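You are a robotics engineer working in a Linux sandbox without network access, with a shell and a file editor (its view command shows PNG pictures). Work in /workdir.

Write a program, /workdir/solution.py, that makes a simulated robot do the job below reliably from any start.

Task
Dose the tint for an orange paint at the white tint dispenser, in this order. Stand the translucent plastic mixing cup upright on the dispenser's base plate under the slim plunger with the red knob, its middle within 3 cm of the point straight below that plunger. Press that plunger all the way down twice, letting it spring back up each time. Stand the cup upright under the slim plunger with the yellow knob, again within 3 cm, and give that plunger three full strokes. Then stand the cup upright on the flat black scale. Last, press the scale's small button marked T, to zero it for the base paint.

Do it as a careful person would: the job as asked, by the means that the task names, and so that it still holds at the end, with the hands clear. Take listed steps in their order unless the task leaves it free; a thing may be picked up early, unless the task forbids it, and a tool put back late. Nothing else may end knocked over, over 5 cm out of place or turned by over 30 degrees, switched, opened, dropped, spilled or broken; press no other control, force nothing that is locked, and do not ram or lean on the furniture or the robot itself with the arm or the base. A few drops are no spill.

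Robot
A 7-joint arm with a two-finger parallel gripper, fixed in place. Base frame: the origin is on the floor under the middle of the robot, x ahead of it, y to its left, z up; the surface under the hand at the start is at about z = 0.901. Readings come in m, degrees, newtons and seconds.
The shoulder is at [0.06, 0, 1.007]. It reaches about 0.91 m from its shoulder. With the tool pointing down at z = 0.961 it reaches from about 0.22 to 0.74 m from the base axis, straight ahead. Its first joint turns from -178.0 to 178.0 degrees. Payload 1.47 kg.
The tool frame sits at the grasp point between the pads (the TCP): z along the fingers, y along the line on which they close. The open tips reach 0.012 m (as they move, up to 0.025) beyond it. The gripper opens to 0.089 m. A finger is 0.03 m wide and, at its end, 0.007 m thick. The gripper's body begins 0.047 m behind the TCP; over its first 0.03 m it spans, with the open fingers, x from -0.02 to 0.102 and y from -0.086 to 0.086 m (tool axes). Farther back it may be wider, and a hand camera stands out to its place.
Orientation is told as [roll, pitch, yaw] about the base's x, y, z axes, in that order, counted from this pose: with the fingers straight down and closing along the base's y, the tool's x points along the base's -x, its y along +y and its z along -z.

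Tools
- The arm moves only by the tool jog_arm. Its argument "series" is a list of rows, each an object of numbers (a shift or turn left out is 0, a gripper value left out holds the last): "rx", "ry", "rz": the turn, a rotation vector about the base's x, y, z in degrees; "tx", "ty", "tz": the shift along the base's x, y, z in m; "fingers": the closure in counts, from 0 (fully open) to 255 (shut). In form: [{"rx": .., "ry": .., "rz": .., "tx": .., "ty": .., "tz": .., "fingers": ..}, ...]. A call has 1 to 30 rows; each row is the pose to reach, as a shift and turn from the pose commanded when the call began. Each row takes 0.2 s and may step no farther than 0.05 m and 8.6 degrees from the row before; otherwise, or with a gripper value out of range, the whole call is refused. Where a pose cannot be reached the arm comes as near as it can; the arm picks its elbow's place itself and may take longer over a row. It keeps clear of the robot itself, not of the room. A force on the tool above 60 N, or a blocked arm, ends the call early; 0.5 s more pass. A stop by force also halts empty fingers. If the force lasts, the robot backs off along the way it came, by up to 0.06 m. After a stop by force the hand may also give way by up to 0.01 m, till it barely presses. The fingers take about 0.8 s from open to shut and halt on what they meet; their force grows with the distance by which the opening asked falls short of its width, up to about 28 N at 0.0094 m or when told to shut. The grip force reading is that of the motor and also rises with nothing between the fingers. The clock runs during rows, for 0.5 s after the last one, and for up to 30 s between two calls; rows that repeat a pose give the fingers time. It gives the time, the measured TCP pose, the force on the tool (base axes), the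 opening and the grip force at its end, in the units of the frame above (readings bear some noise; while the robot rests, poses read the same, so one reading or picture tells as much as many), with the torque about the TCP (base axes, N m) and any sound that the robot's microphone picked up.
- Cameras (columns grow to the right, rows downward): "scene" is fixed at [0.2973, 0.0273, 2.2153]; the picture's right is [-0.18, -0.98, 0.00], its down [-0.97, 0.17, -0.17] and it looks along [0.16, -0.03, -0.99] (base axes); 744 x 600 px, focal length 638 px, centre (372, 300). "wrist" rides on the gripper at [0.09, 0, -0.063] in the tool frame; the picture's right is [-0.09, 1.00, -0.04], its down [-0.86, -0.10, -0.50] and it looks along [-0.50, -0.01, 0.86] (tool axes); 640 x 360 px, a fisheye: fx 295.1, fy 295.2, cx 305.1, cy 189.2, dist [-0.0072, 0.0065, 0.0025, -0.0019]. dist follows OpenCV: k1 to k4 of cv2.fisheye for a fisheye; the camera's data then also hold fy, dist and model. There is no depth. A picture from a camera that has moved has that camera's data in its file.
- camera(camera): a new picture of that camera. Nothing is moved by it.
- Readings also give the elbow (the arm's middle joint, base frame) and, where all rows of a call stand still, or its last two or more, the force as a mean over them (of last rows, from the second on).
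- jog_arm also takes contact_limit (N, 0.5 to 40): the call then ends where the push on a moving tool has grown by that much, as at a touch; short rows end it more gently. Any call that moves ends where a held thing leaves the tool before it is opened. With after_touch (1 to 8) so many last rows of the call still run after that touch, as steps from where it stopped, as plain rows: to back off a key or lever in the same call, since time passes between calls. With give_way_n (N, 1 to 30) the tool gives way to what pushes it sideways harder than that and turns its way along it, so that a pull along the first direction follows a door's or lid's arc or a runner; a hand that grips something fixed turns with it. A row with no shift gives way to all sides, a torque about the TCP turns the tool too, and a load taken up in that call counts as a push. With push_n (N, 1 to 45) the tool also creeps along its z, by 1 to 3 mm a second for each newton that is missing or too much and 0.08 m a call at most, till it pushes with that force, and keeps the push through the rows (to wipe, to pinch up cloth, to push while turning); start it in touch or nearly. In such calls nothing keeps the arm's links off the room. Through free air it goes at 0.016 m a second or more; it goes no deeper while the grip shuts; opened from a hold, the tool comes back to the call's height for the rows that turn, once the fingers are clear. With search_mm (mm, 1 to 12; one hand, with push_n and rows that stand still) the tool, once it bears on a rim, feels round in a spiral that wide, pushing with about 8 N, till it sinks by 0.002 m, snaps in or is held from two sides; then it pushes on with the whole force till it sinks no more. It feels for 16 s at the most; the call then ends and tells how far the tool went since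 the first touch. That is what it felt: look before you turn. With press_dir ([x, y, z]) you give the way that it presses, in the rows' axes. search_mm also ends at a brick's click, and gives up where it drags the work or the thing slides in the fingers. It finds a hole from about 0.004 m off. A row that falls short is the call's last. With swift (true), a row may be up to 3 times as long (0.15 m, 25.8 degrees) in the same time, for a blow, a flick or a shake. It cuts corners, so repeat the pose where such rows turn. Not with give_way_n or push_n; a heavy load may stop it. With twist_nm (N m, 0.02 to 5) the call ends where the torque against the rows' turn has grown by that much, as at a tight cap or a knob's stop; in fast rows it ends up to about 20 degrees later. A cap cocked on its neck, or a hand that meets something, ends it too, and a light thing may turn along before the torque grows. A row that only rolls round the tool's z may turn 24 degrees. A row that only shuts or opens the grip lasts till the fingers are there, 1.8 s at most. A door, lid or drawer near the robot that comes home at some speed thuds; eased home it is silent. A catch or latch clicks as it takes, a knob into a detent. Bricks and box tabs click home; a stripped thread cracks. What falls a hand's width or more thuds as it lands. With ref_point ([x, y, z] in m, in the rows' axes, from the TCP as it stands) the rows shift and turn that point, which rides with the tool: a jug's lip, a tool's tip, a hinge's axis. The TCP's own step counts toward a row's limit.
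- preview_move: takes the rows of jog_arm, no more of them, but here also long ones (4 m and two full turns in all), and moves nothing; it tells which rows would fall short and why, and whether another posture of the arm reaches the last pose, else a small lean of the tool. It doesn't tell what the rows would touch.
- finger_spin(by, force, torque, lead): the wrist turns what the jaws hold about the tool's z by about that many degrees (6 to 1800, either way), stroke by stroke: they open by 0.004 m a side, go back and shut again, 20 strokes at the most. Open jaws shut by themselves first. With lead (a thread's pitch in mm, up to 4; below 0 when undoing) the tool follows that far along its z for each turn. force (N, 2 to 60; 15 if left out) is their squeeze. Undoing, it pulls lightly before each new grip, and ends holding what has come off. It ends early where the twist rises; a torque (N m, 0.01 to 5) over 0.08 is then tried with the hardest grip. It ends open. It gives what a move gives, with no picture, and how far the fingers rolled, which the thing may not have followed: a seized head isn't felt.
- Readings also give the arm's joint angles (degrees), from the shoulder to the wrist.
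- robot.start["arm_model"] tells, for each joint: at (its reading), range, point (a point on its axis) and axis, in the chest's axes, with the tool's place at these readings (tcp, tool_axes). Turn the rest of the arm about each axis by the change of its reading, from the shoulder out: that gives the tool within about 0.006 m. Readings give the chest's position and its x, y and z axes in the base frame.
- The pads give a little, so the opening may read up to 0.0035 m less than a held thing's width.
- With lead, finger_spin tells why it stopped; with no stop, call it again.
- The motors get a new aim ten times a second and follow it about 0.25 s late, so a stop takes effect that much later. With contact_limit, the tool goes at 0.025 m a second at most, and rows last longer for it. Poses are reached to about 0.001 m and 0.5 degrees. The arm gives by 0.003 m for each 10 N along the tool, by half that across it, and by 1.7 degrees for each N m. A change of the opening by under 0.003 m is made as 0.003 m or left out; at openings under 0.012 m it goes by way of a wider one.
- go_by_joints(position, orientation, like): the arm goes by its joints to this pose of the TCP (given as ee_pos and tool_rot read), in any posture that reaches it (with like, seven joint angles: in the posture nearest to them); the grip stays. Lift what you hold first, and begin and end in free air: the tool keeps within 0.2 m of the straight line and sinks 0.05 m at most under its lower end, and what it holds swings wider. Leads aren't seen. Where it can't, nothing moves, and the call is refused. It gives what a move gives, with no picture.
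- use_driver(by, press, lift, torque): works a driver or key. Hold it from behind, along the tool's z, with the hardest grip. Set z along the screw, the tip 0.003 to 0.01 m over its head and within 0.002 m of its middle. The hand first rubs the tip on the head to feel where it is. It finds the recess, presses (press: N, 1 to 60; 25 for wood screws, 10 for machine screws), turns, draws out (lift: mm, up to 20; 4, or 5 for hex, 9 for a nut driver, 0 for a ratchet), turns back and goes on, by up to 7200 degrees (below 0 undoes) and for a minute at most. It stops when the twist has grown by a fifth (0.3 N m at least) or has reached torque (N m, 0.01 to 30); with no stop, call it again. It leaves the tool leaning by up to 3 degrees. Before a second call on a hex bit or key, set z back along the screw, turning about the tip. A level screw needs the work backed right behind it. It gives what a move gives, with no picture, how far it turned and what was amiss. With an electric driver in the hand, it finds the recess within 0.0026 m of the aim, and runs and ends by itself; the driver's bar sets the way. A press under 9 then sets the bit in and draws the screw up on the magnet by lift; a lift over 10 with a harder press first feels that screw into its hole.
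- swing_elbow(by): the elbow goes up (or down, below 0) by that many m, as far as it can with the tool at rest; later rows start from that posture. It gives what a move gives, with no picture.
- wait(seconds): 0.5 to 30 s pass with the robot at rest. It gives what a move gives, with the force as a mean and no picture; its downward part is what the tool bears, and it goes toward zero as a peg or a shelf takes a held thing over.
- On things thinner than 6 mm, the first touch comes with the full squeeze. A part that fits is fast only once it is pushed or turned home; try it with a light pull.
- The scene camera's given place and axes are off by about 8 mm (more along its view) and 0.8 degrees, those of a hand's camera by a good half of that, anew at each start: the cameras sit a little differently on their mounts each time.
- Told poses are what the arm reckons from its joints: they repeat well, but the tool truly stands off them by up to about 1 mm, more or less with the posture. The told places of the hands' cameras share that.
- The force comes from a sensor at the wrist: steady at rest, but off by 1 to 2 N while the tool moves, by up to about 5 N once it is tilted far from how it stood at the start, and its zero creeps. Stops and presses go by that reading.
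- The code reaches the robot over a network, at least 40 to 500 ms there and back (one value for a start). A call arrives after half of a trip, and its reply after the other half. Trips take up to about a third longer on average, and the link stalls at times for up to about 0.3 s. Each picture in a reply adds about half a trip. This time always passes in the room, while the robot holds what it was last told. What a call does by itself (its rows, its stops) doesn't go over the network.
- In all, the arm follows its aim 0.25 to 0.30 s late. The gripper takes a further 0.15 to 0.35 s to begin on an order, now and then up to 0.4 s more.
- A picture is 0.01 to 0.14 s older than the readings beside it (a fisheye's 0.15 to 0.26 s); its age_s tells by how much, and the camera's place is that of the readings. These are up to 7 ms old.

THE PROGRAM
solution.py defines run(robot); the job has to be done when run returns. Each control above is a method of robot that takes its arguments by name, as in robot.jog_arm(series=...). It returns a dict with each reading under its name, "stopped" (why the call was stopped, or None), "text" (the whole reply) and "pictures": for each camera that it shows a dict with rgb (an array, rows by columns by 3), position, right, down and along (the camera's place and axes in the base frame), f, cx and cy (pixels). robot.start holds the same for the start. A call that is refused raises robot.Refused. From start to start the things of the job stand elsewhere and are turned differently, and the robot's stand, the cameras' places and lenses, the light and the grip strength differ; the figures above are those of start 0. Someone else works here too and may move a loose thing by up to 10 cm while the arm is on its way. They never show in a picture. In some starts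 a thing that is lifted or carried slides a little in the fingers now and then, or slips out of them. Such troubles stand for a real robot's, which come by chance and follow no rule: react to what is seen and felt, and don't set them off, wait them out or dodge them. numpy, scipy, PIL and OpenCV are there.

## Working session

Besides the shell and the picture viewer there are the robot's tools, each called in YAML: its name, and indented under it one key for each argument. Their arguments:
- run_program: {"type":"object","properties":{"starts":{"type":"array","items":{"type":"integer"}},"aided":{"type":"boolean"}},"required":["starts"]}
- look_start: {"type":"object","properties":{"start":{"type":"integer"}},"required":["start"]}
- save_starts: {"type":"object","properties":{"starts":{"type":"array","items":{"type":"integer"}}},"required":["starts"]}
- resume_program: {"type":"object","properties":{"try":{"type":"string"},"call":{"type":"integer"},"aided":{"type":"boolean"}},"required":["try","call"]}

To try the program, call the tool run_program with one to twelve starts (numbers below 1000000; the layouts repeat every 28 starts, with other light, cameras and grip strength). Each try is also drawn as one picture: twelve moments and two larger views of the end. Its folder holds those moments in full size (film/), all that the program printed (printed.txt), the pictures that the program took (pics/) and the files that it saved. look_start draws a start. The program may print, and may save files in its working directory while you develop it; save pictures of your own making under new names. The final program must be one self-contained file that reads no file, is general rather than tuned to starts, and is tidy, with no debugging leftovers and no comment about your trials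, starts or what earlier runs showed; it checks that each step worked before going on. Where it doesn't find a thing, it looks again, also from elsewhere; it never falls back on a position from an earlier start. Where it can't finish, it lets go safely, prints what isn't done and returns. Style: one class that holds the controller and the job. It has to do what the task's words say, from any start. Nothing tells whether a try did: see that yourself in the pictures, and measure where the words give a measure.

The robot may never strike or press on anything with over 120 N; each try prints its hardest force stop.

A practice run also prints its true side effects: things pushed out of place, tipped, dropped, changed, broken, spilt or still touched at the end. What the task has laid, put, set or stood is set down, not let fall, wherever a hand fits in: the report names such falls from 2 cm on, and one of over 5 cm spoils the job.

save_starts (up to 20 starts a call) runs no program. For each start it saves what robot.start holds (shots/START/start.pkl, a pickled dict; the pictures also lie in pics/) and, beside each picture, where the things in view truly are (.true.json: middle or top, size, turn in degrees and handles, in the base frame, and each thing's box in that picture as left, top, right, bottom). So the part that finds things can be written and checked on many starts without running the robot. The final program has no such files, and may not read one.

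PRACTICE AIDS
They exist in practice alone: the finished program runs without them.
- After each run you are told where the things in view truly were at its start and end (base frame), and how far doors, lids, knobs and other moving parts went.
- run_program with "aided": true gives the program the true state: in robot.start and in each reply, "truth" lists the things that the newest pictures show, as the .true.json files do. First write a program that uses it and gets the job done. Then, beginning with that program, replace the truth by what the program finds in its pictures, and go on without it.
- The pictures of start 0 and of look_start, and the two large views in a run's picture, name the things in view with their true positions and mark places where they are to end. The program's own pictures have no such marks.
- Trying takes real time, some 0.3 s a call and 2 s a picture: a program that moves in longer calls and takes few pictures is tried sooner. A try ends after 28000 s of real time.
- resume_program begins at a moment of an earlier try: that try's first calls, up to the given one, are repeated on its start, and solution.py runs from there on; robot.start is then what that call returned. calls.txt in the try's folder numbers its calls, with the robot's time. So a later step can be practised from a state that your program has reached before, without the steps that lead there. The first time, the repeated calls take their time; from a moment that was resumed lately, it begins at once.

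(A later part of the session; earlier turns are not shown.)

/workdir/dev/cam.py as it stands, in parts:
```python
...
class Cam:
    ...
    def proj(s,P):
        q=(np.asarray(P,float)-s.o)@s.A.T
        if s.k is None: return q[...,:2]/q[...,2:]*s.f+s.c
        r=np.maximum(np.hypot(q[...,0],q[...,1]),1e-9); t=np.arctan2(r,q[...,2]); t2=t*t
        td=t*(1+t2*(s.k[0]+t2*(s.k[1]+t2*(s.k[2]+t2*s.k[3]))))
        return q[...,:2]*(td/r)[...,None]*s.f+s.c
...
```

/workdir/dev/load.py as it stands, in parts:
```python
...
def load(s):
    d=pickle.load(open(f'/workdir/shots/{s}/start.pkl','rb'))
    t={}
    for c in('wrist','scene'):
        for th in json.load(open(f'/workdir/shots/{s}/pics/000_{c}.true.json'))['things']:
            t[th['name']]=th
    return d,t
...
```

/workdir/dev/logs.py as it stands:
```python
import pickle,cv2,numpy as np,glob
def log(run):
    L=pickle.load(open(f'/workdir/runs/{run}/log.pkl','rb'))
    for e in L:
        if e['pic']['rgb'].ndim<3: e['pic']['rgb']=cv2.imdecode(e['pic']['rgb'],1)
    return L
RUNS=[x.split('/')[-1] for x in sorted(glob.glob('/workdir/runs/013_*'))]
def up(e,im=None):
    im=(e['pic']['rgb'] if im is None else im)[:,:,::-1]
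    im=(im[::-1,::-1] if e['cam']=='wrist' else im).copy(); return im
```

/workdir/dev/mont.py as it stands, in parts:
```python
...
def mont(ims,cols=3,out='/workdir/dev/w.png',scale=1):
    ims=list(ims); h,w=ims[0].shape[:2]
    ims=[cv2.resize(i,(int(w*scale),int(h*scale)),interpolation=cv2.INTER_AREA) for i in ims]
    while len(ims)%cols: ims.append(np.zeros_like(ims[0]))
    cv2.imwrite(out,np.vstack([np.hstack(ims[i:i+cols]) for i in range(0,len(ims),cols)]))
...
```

View /workdir/dev/w.png

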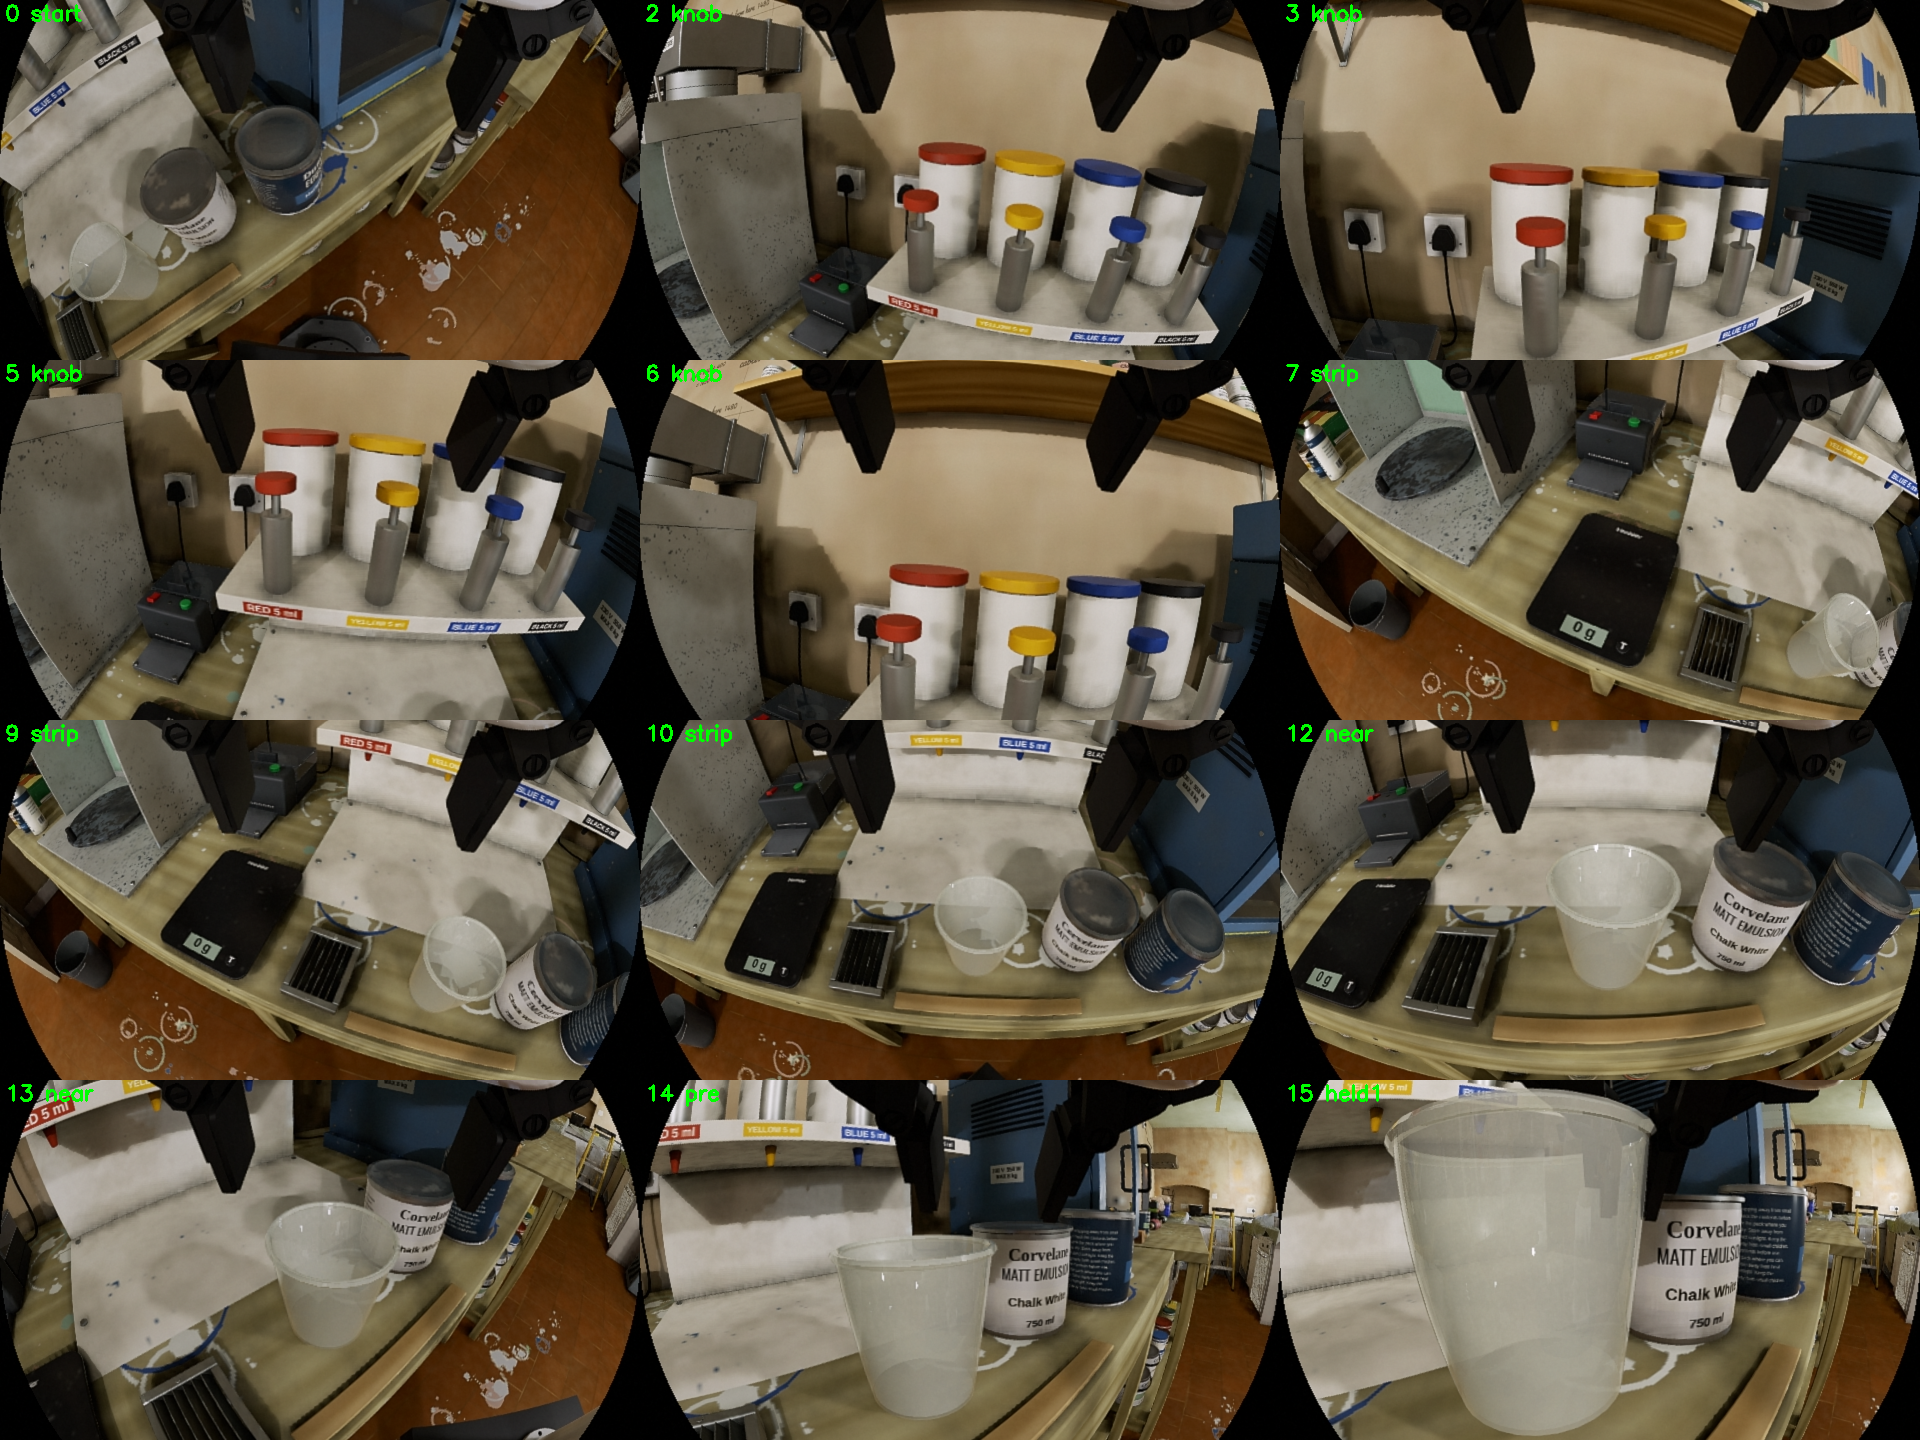

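View /workdir/dev/w2.png

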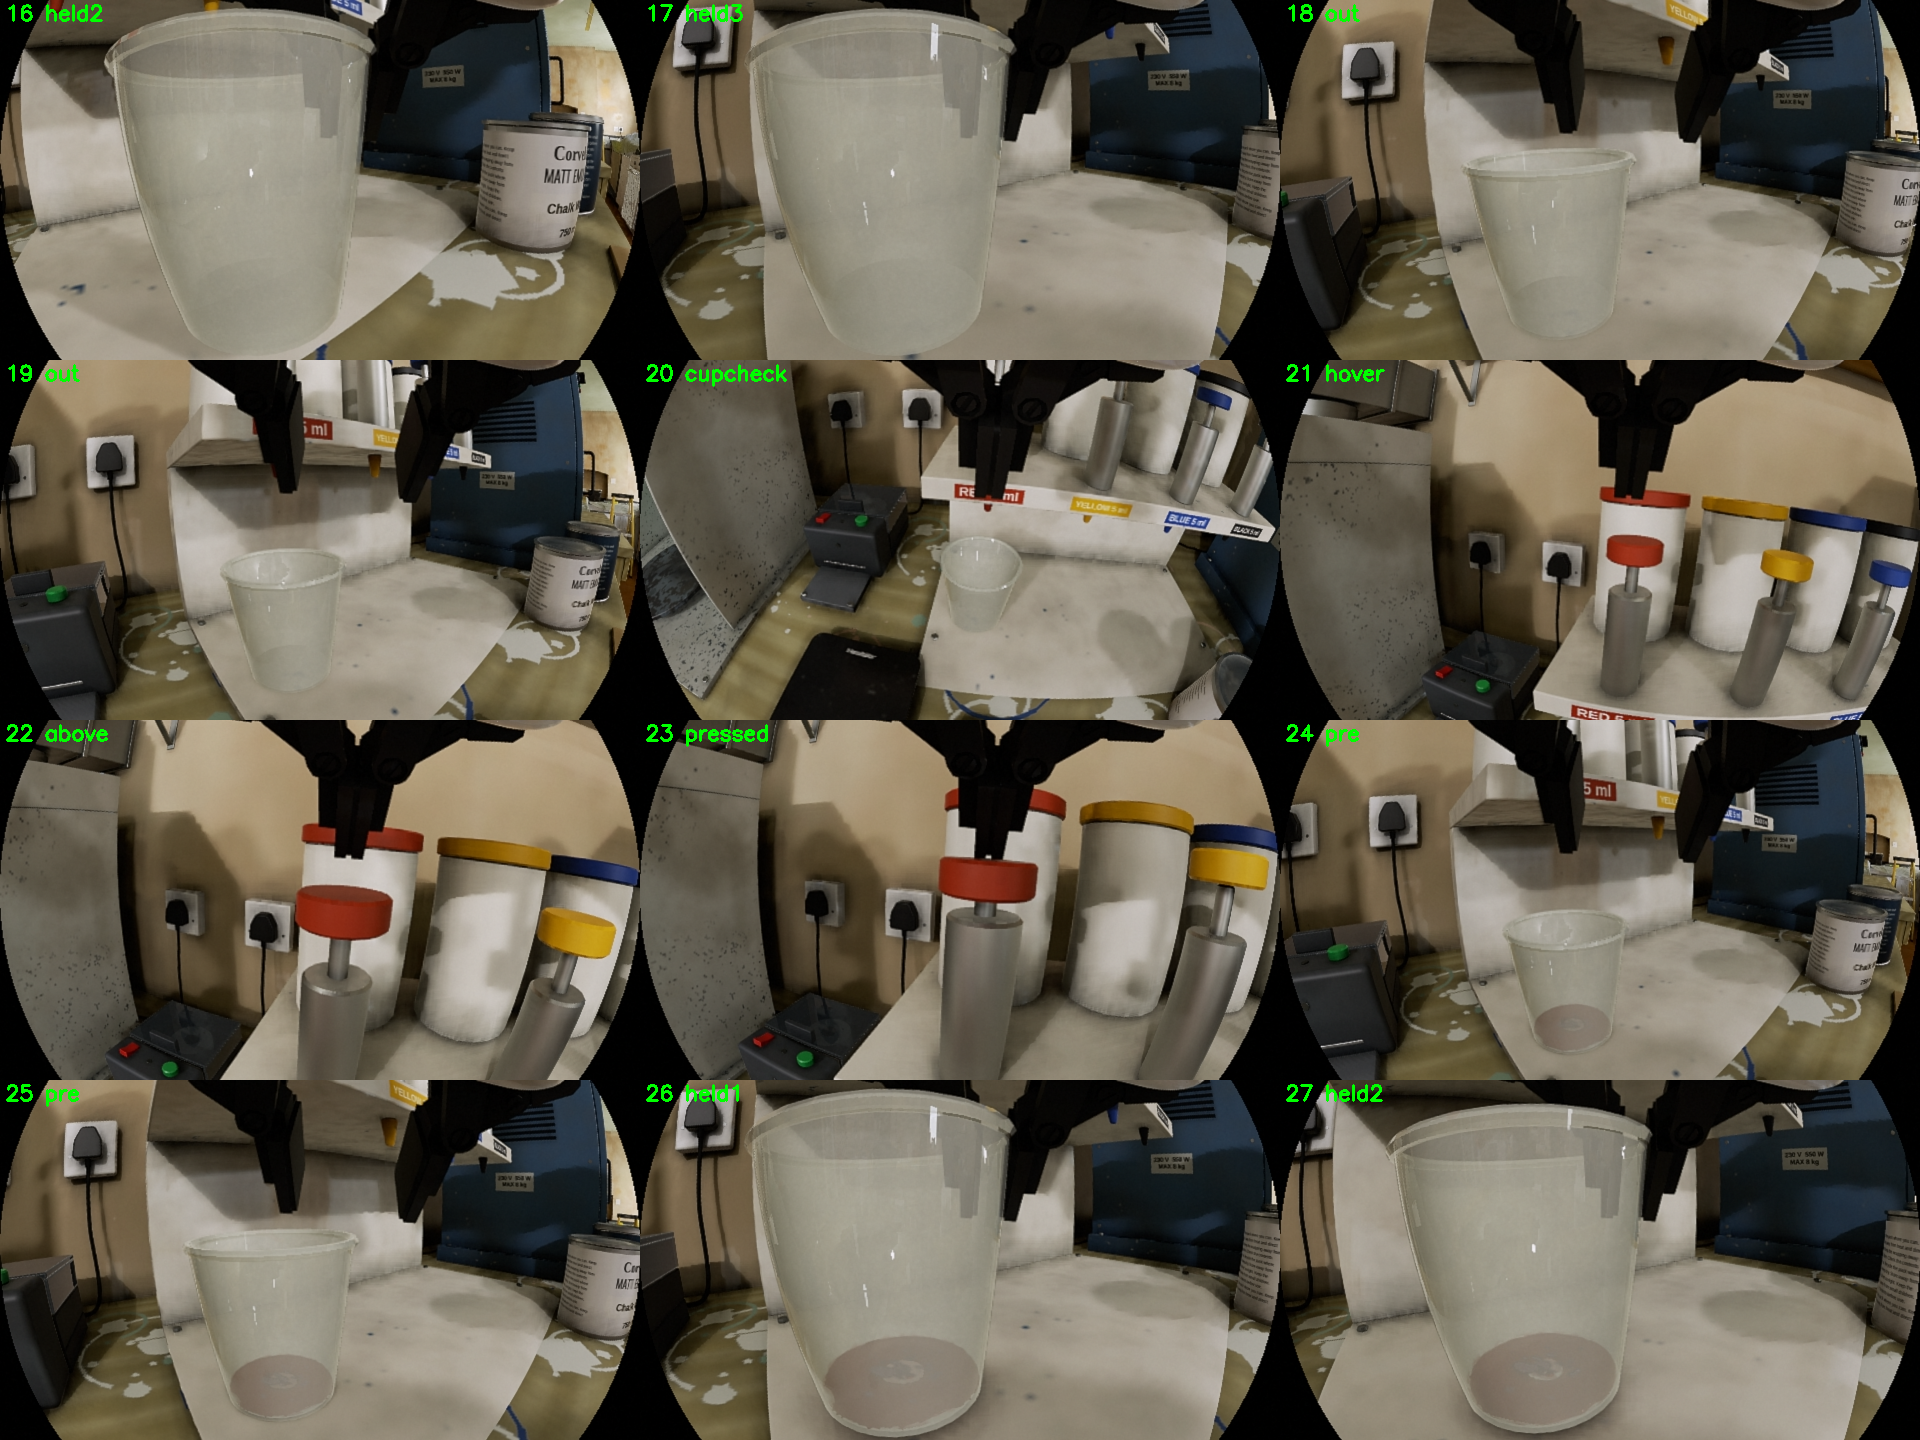

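View /workdir/dev/w3.png

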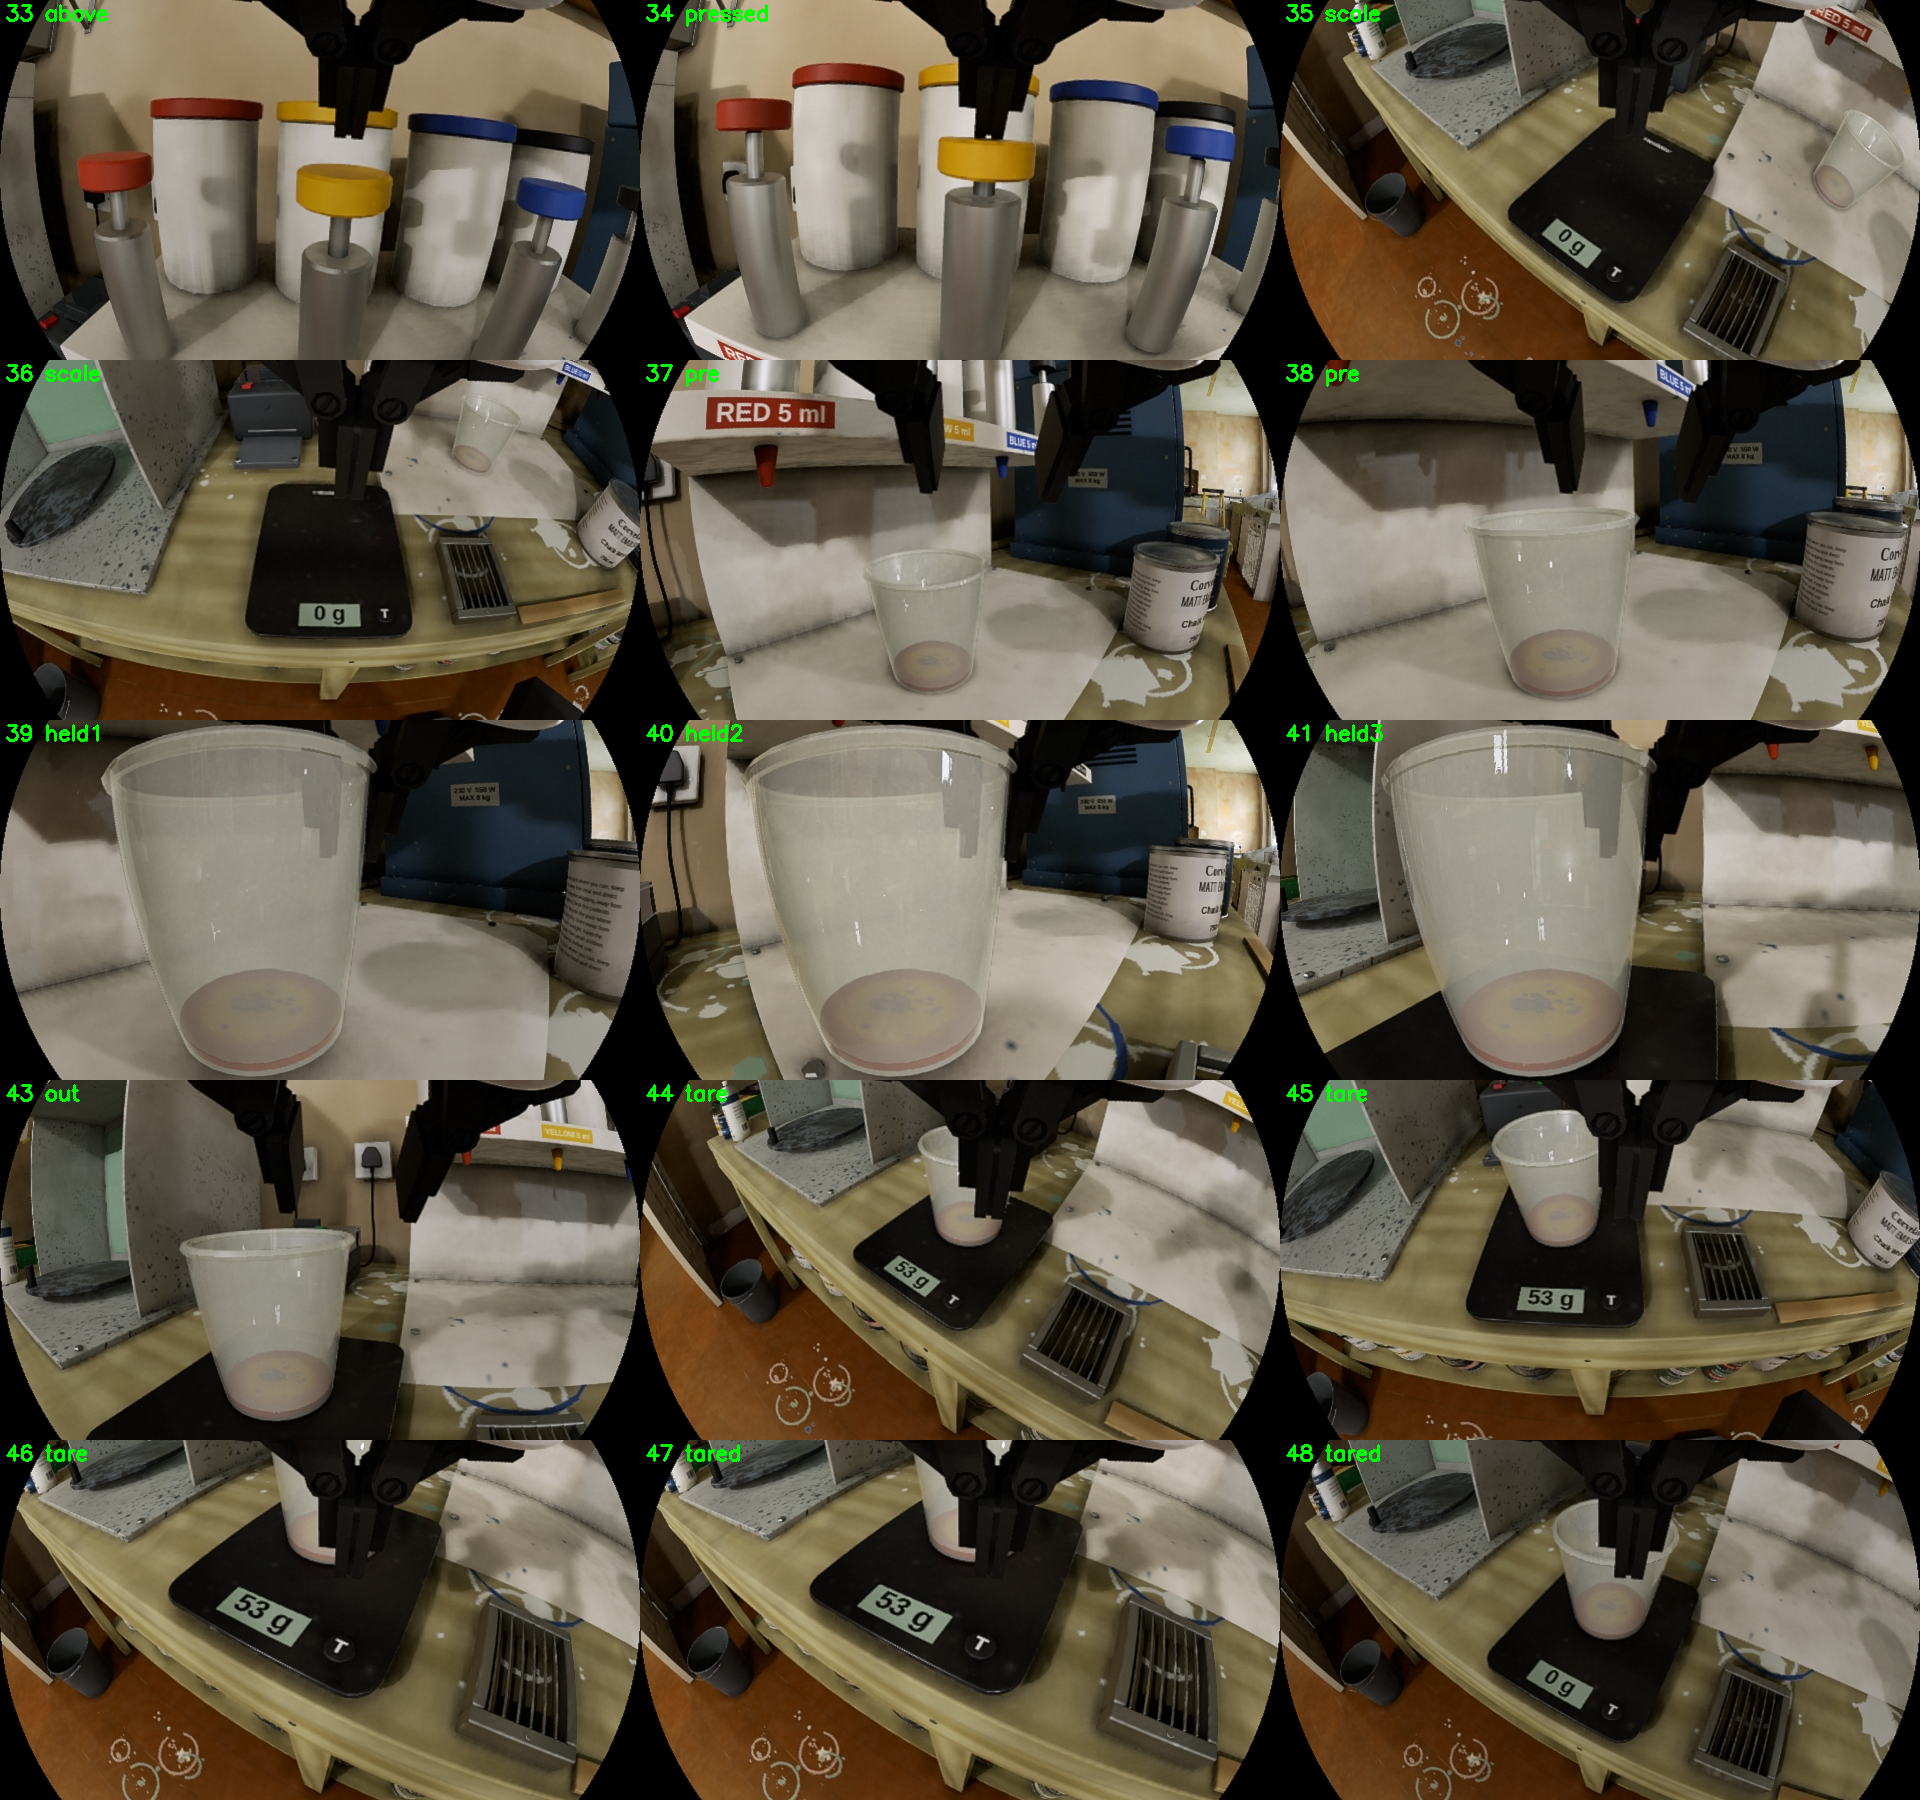

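```bash
cd /workdir/dev && python3 -c "
from logs import *; from mont import mont
ims=[]
for r in RUNS:
    L=log(r)
    for tag,k in (('out',1),('strip',2)):
        e=[e for e in L if e['tag']==tag][k]
        im=up(e); cv2.putText(im,r[9:],(5,20),0,.7,(0,255,0),2); ims.append(im)
        f=cv2.GaussianBlur(im.astype(np.float32),(0,0),1)+8
        c=np.log(f[...,1]/f[...,2]); c=np.clip(128+(c+.05)*1000,0,255).astype(np.uint8)
        ims.append(cv2.cvtColor(c,cv2.COLOR_GRAY2BGR))
mont(ims,4,scale=.62)
"
```

```text
(no output)
```

View /workdir/dev/w.png

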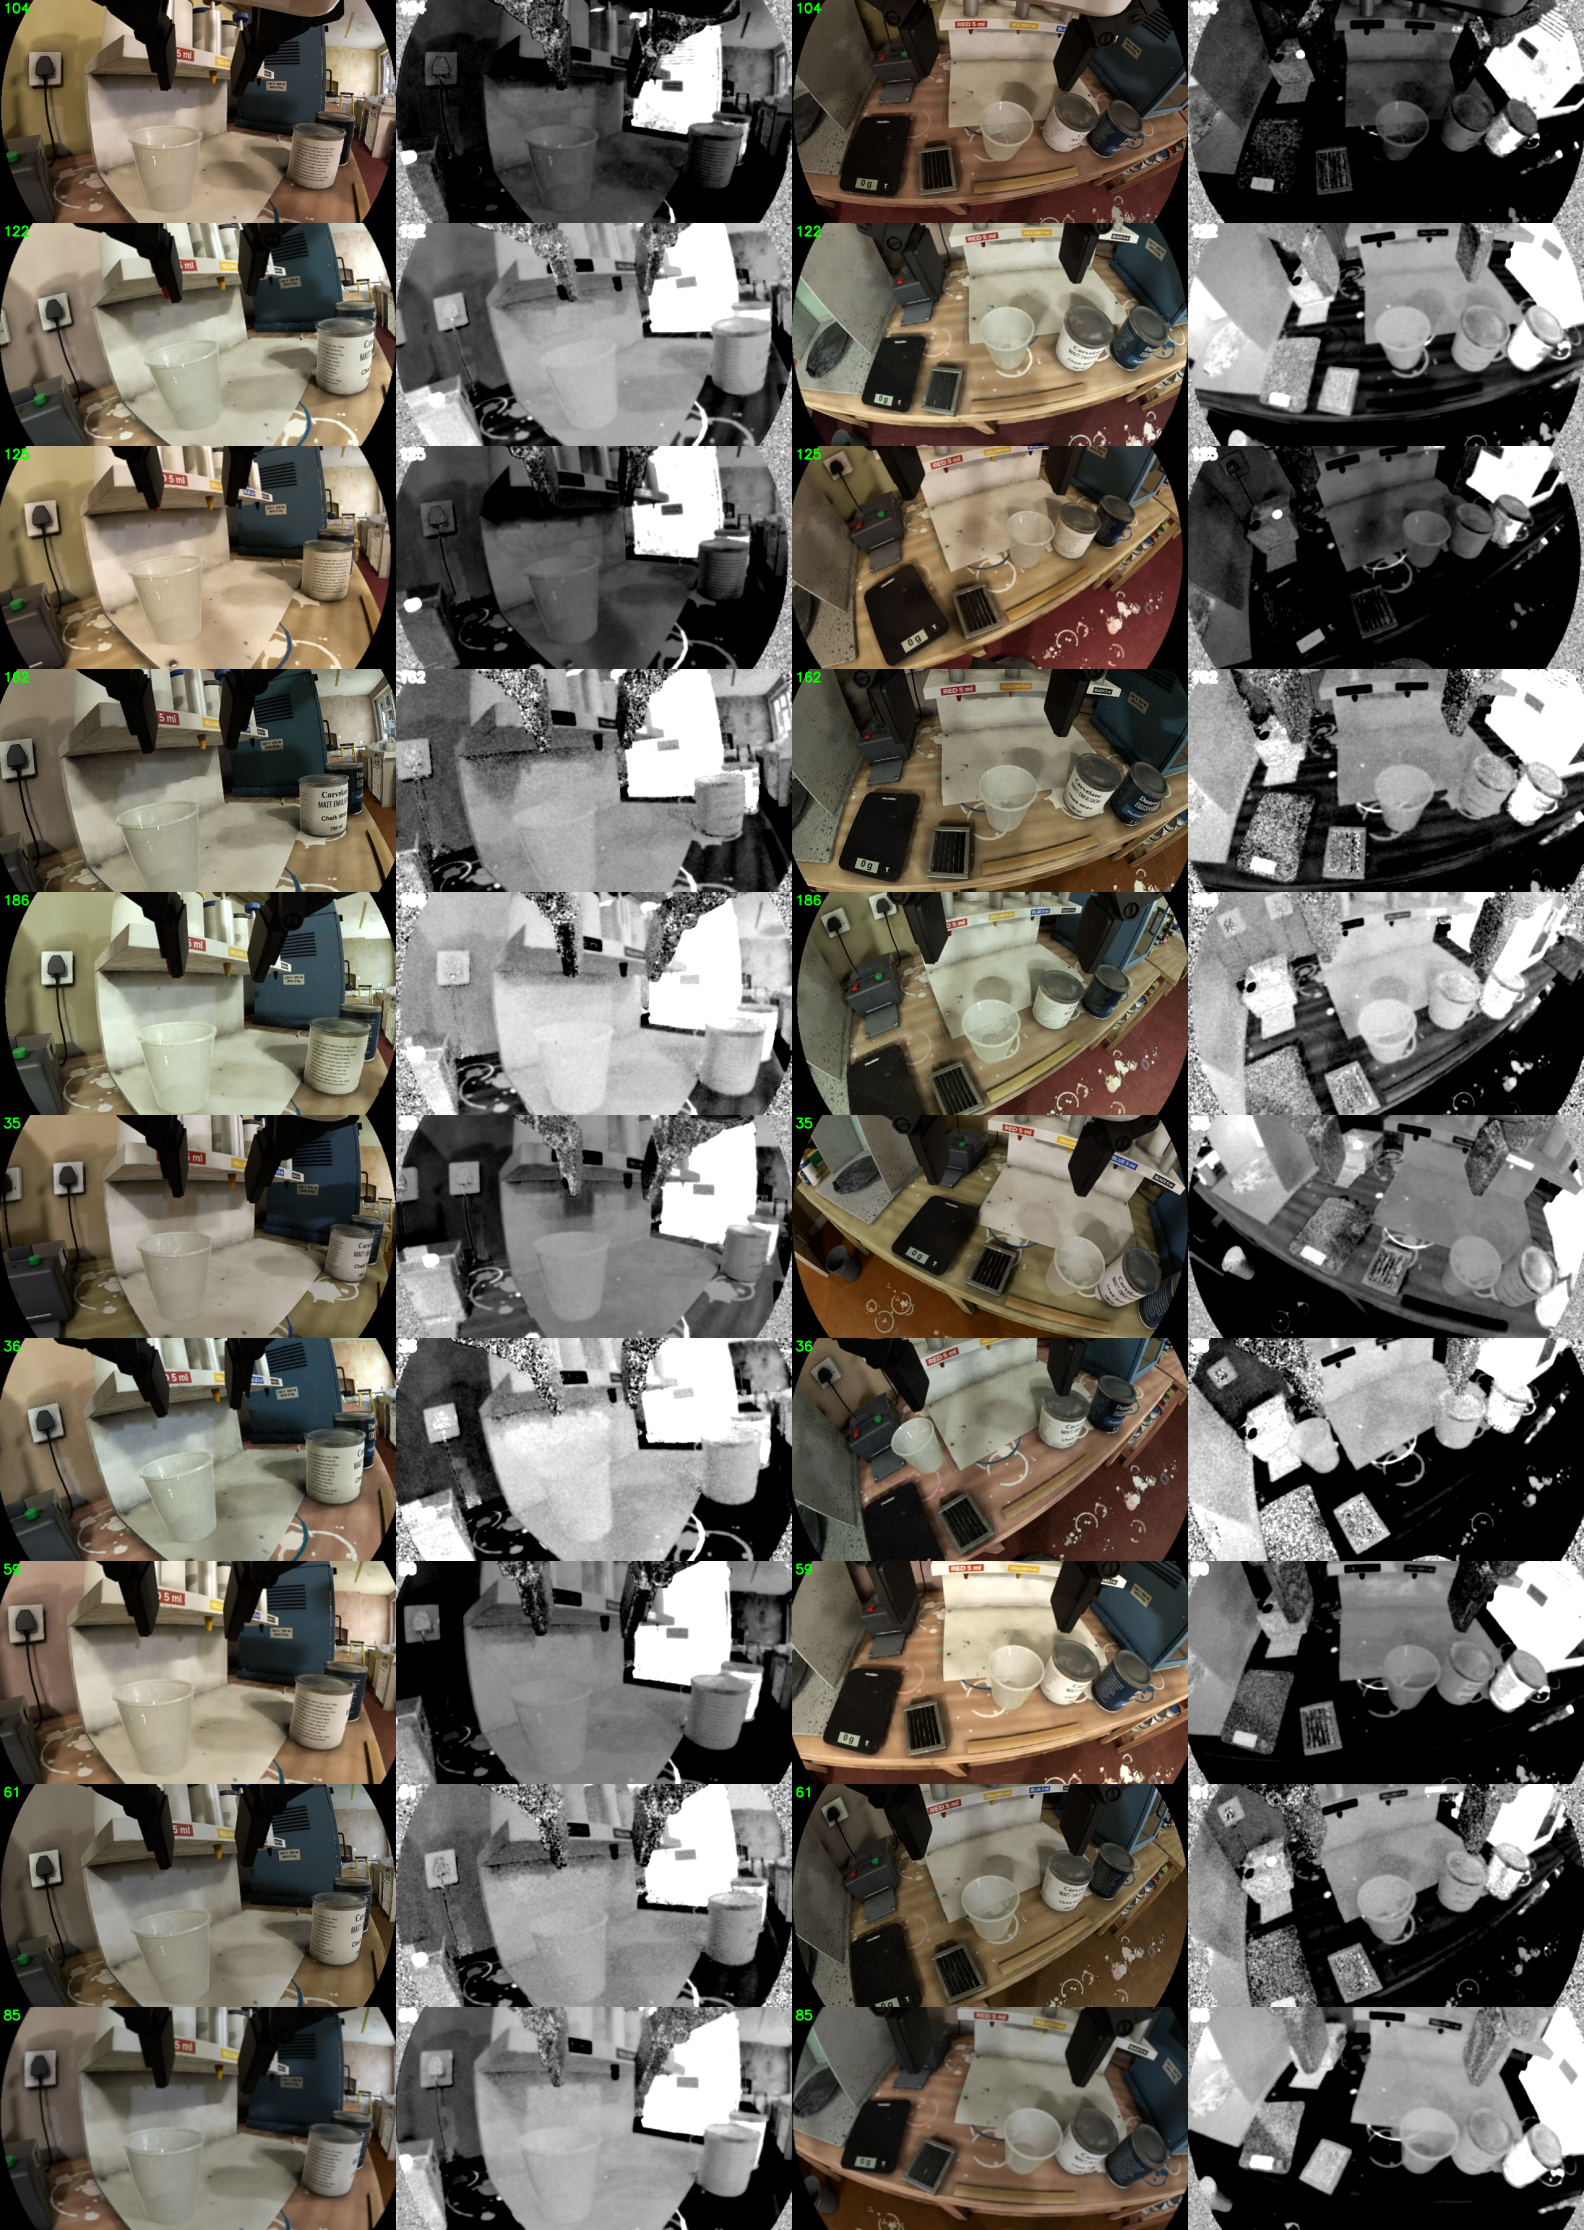

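```bash
cd /workdir/dev && python3 -c "
from logs import *; from cam import *; from load import *
L=log(RUNS[0])
for k,v in L[-1]['truth'].items(): print(k,{a:b for a,b in v.items() if a not in('name','box')})
S={}
for s in range(40):
    d,t=load(s)
    for k in ('mixing cup','paint scale','paint scale tare button','red tint plunger'):
        if k in t: S.setdefault(k,set()).add(tuple(t[k]['size']))
print(S)
"
```

```text
mixing cup {'centre': [0.053, 0.532, 0.974], 'size': [0.104, 0.104, 0.11], 'yaw': -66.0, 'tilt': 0, 'foot_top_z': [0.919, 1.029]}
tint dispenser stand {'top': [0.52, 0.408, 0.913], 'size': [0.44, 0.18], 'yaw': -39.0}
red tint plunger {'centre': [0.374, 0.513, 1.27], 'handles': [[0.374, 0.513, 1.281]], 'moves': 'slides', 'axis': [0.0, 0.0, -1.0], 'now': -0.0, 'shut_open': [0.0, 0.016]}
yellow tint plunger {'centre': [0.467, 0.438, 1.27], 'handles': [[0.467, 0.438, 1.281]], 'moves': 'slides', 'axis': [0.0, 0.0, -1.0], 'now': -0.0, 'shut_open': [0.0, 0.016]}
paint scale pan {'top': [0.052, 0.532, 0.919], 'size': [0.146, 0.14], 'yaw': -42.0}
paint scale tare button {'centre': [0.023, 0.418, 0.92], 'handles': [[0.023, 0.418, 0.922]], 'moves': 'slides', 'axis': [0.0, 0.0, -1.0], 'now': -0.0, 'shut_open': [0.0, 0.002]}
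paint tin lid {'centre': [0.433, 0.219, 1.011], 'size': [0.114, 0.114, 0.005], 'yaw': -13.0, 'tilt': 0, 'foot_top_z': [1.009, 1.014]}
eggshell paint tin {'centre': [0.515, 0.1, 0.965], 'size': [0.114, 0.111, 0.128], 'yaw': -23.0, 'tilt': 0, 'foot_top_z': [0.901, 1.029]}
white base tin {'centre': [0.433, 0.219, 0.955], 'size': [0.108, 0.108, 0.107], 'yaw': -13.0, 'tilt': 0, 'foot_top_z': [0.901, 1.008]}
paddle stick {'centre': [0.272, 0.208, 0.904], 'size': [0.26, 0.024, 0.005], 'yaw': -40.0, 'tilt': 0, 'foot_top_z': [0.901, 0.906]}
blue tint plunger {'centre': [0.561, 0.363, 1.27], 'handles': [[0.561, 0.363, 1.281]], 'moves': 'slides', 'axis': [0.0, 0.0, -1.0], 'now': -0.0, 'shut_open': [0.0, 0.016]}
black tint plunger {'centre': [0.654, 0.288, 1.27], 'handles': [[0.654, 0.288, 1.281]], 'moves': 'slides', 'axis': [0.0, 0.0, -1.0], 'now': -0.0, 'shut_open': [0.0, 0.016]}
matt emulsion tester pot {'centre': [0.591, 0.59, 1.69], 'size': [0.064, 0.062, 0.058], 'yaw': -44.0, 'tilt': 0, 'foot_top_z': [1.661, 1.719]}
air vent cover {'centre': [0.139, 0.376, 0.911], 'size': [0.11, 0.08, 0.02], 'yaw': -123.0, 'tilt': 0, 'foot_top_z': [0.901, 0.921]}
paint scale {'centre': [0.04, 0.518, 0.91], 'size': [0.17, 0.22, 0.018], 'yaw': -42.0, 'tilt': 0, 'foot_top_z': [0.901, 0.919]}
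label printer print button {'centre': [0.26, 0.707, 1.007], 'handles': [[0.26, 0.707, 1.012]], 'moves': 'slides', 'axis': [0.0, 0.0, -1.0], 'now': -0.0, 'shut_open': [0.0, 0.004]}
label printer power switch {'centre': [0.198, 0.758, 1.004], 'handles': [[0.199, 0.758, 1.007]], 'moves': 'turns', 'axis': [0.78, -0.63, 0.0], 'pivot': [0.198, 0.757, 1.001], 'now': -12.0, 'shut_open': [-12.0, 12.0]}
label printer lid {'centre': [0.288, 0.806, 0.993], 'handles': [[0.253, 0.763, 1.015]], 'moves': 'turns', 'axis': [-0.78, 0.63, 0.0], 'pivot': [0.323, 0.849, 0.962], 'now': -0.0, 'shut_open': [0.0, 100.0]}
label roll {'centre': [0.272, 0.809, 0.954], 'size': [0.072, 0.072, 0.055], 'yaw': -149.0, 'tilt': 0, 'foot_top_z': [0.926, 0.981]}
label printer plug {'centre': [0.437, 0.848, 1.155], 'size': [0.047, 0.048, 0.023], 'yaw': -39.0, 'tilt': 90, 'foot_top_z': [1.131, 1.179]}Traceback (most recent call last):
  File "<string>", line 9, in <module>
    if k in t: S.setdefault(k,set()).add(tuple(t[k]['size']))
                                               ~~~~^^^^^^^^
KeyError: 'size'
```

```bash
cd /workdir/dev && python3 -c "
from logs import *; from cam import *; from load import *; from mont import mont
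ims=[];H=[]
for s in range(40):
    d,t=load(s); c=Cam(d['pictures']['scene'])
    R=np.array(t['red tint plunger']['centre']); B=np.array(t['yellow tint plunger']['centre']); v=(R-B)/.12; u=np.array([v[1],-v[0],0])
    a,b=np.meshgrid(np.arange(.12,-.48,-.002),np.arange(.24,-.12,-.002))
    px=c.proj(R+[0,0,.025]+a[...,None]*v+b[...,None]*u).astype(np.float32)
    im=cv2.remap(c.rgb,px,None,cv2.INTER_LINEAR)[:,:,::-1].copy(); cv2.putText(im,str(s),(5,15),0,.5,(0,255,0),1); ims.append(im)
    hsv=cv2.cvtColor(cv2.GaussianBlur(c.rgb,(0,0),1.5),cv2.COLOR_RGB2HSV)
    H.append([hsv[tuple(c.proj(R+[0,0,.01]-.12*k*v)[::-1].round().astype(int))] for k in range(3)])
mont(ims,6)
"
```

```text
(no output)
```

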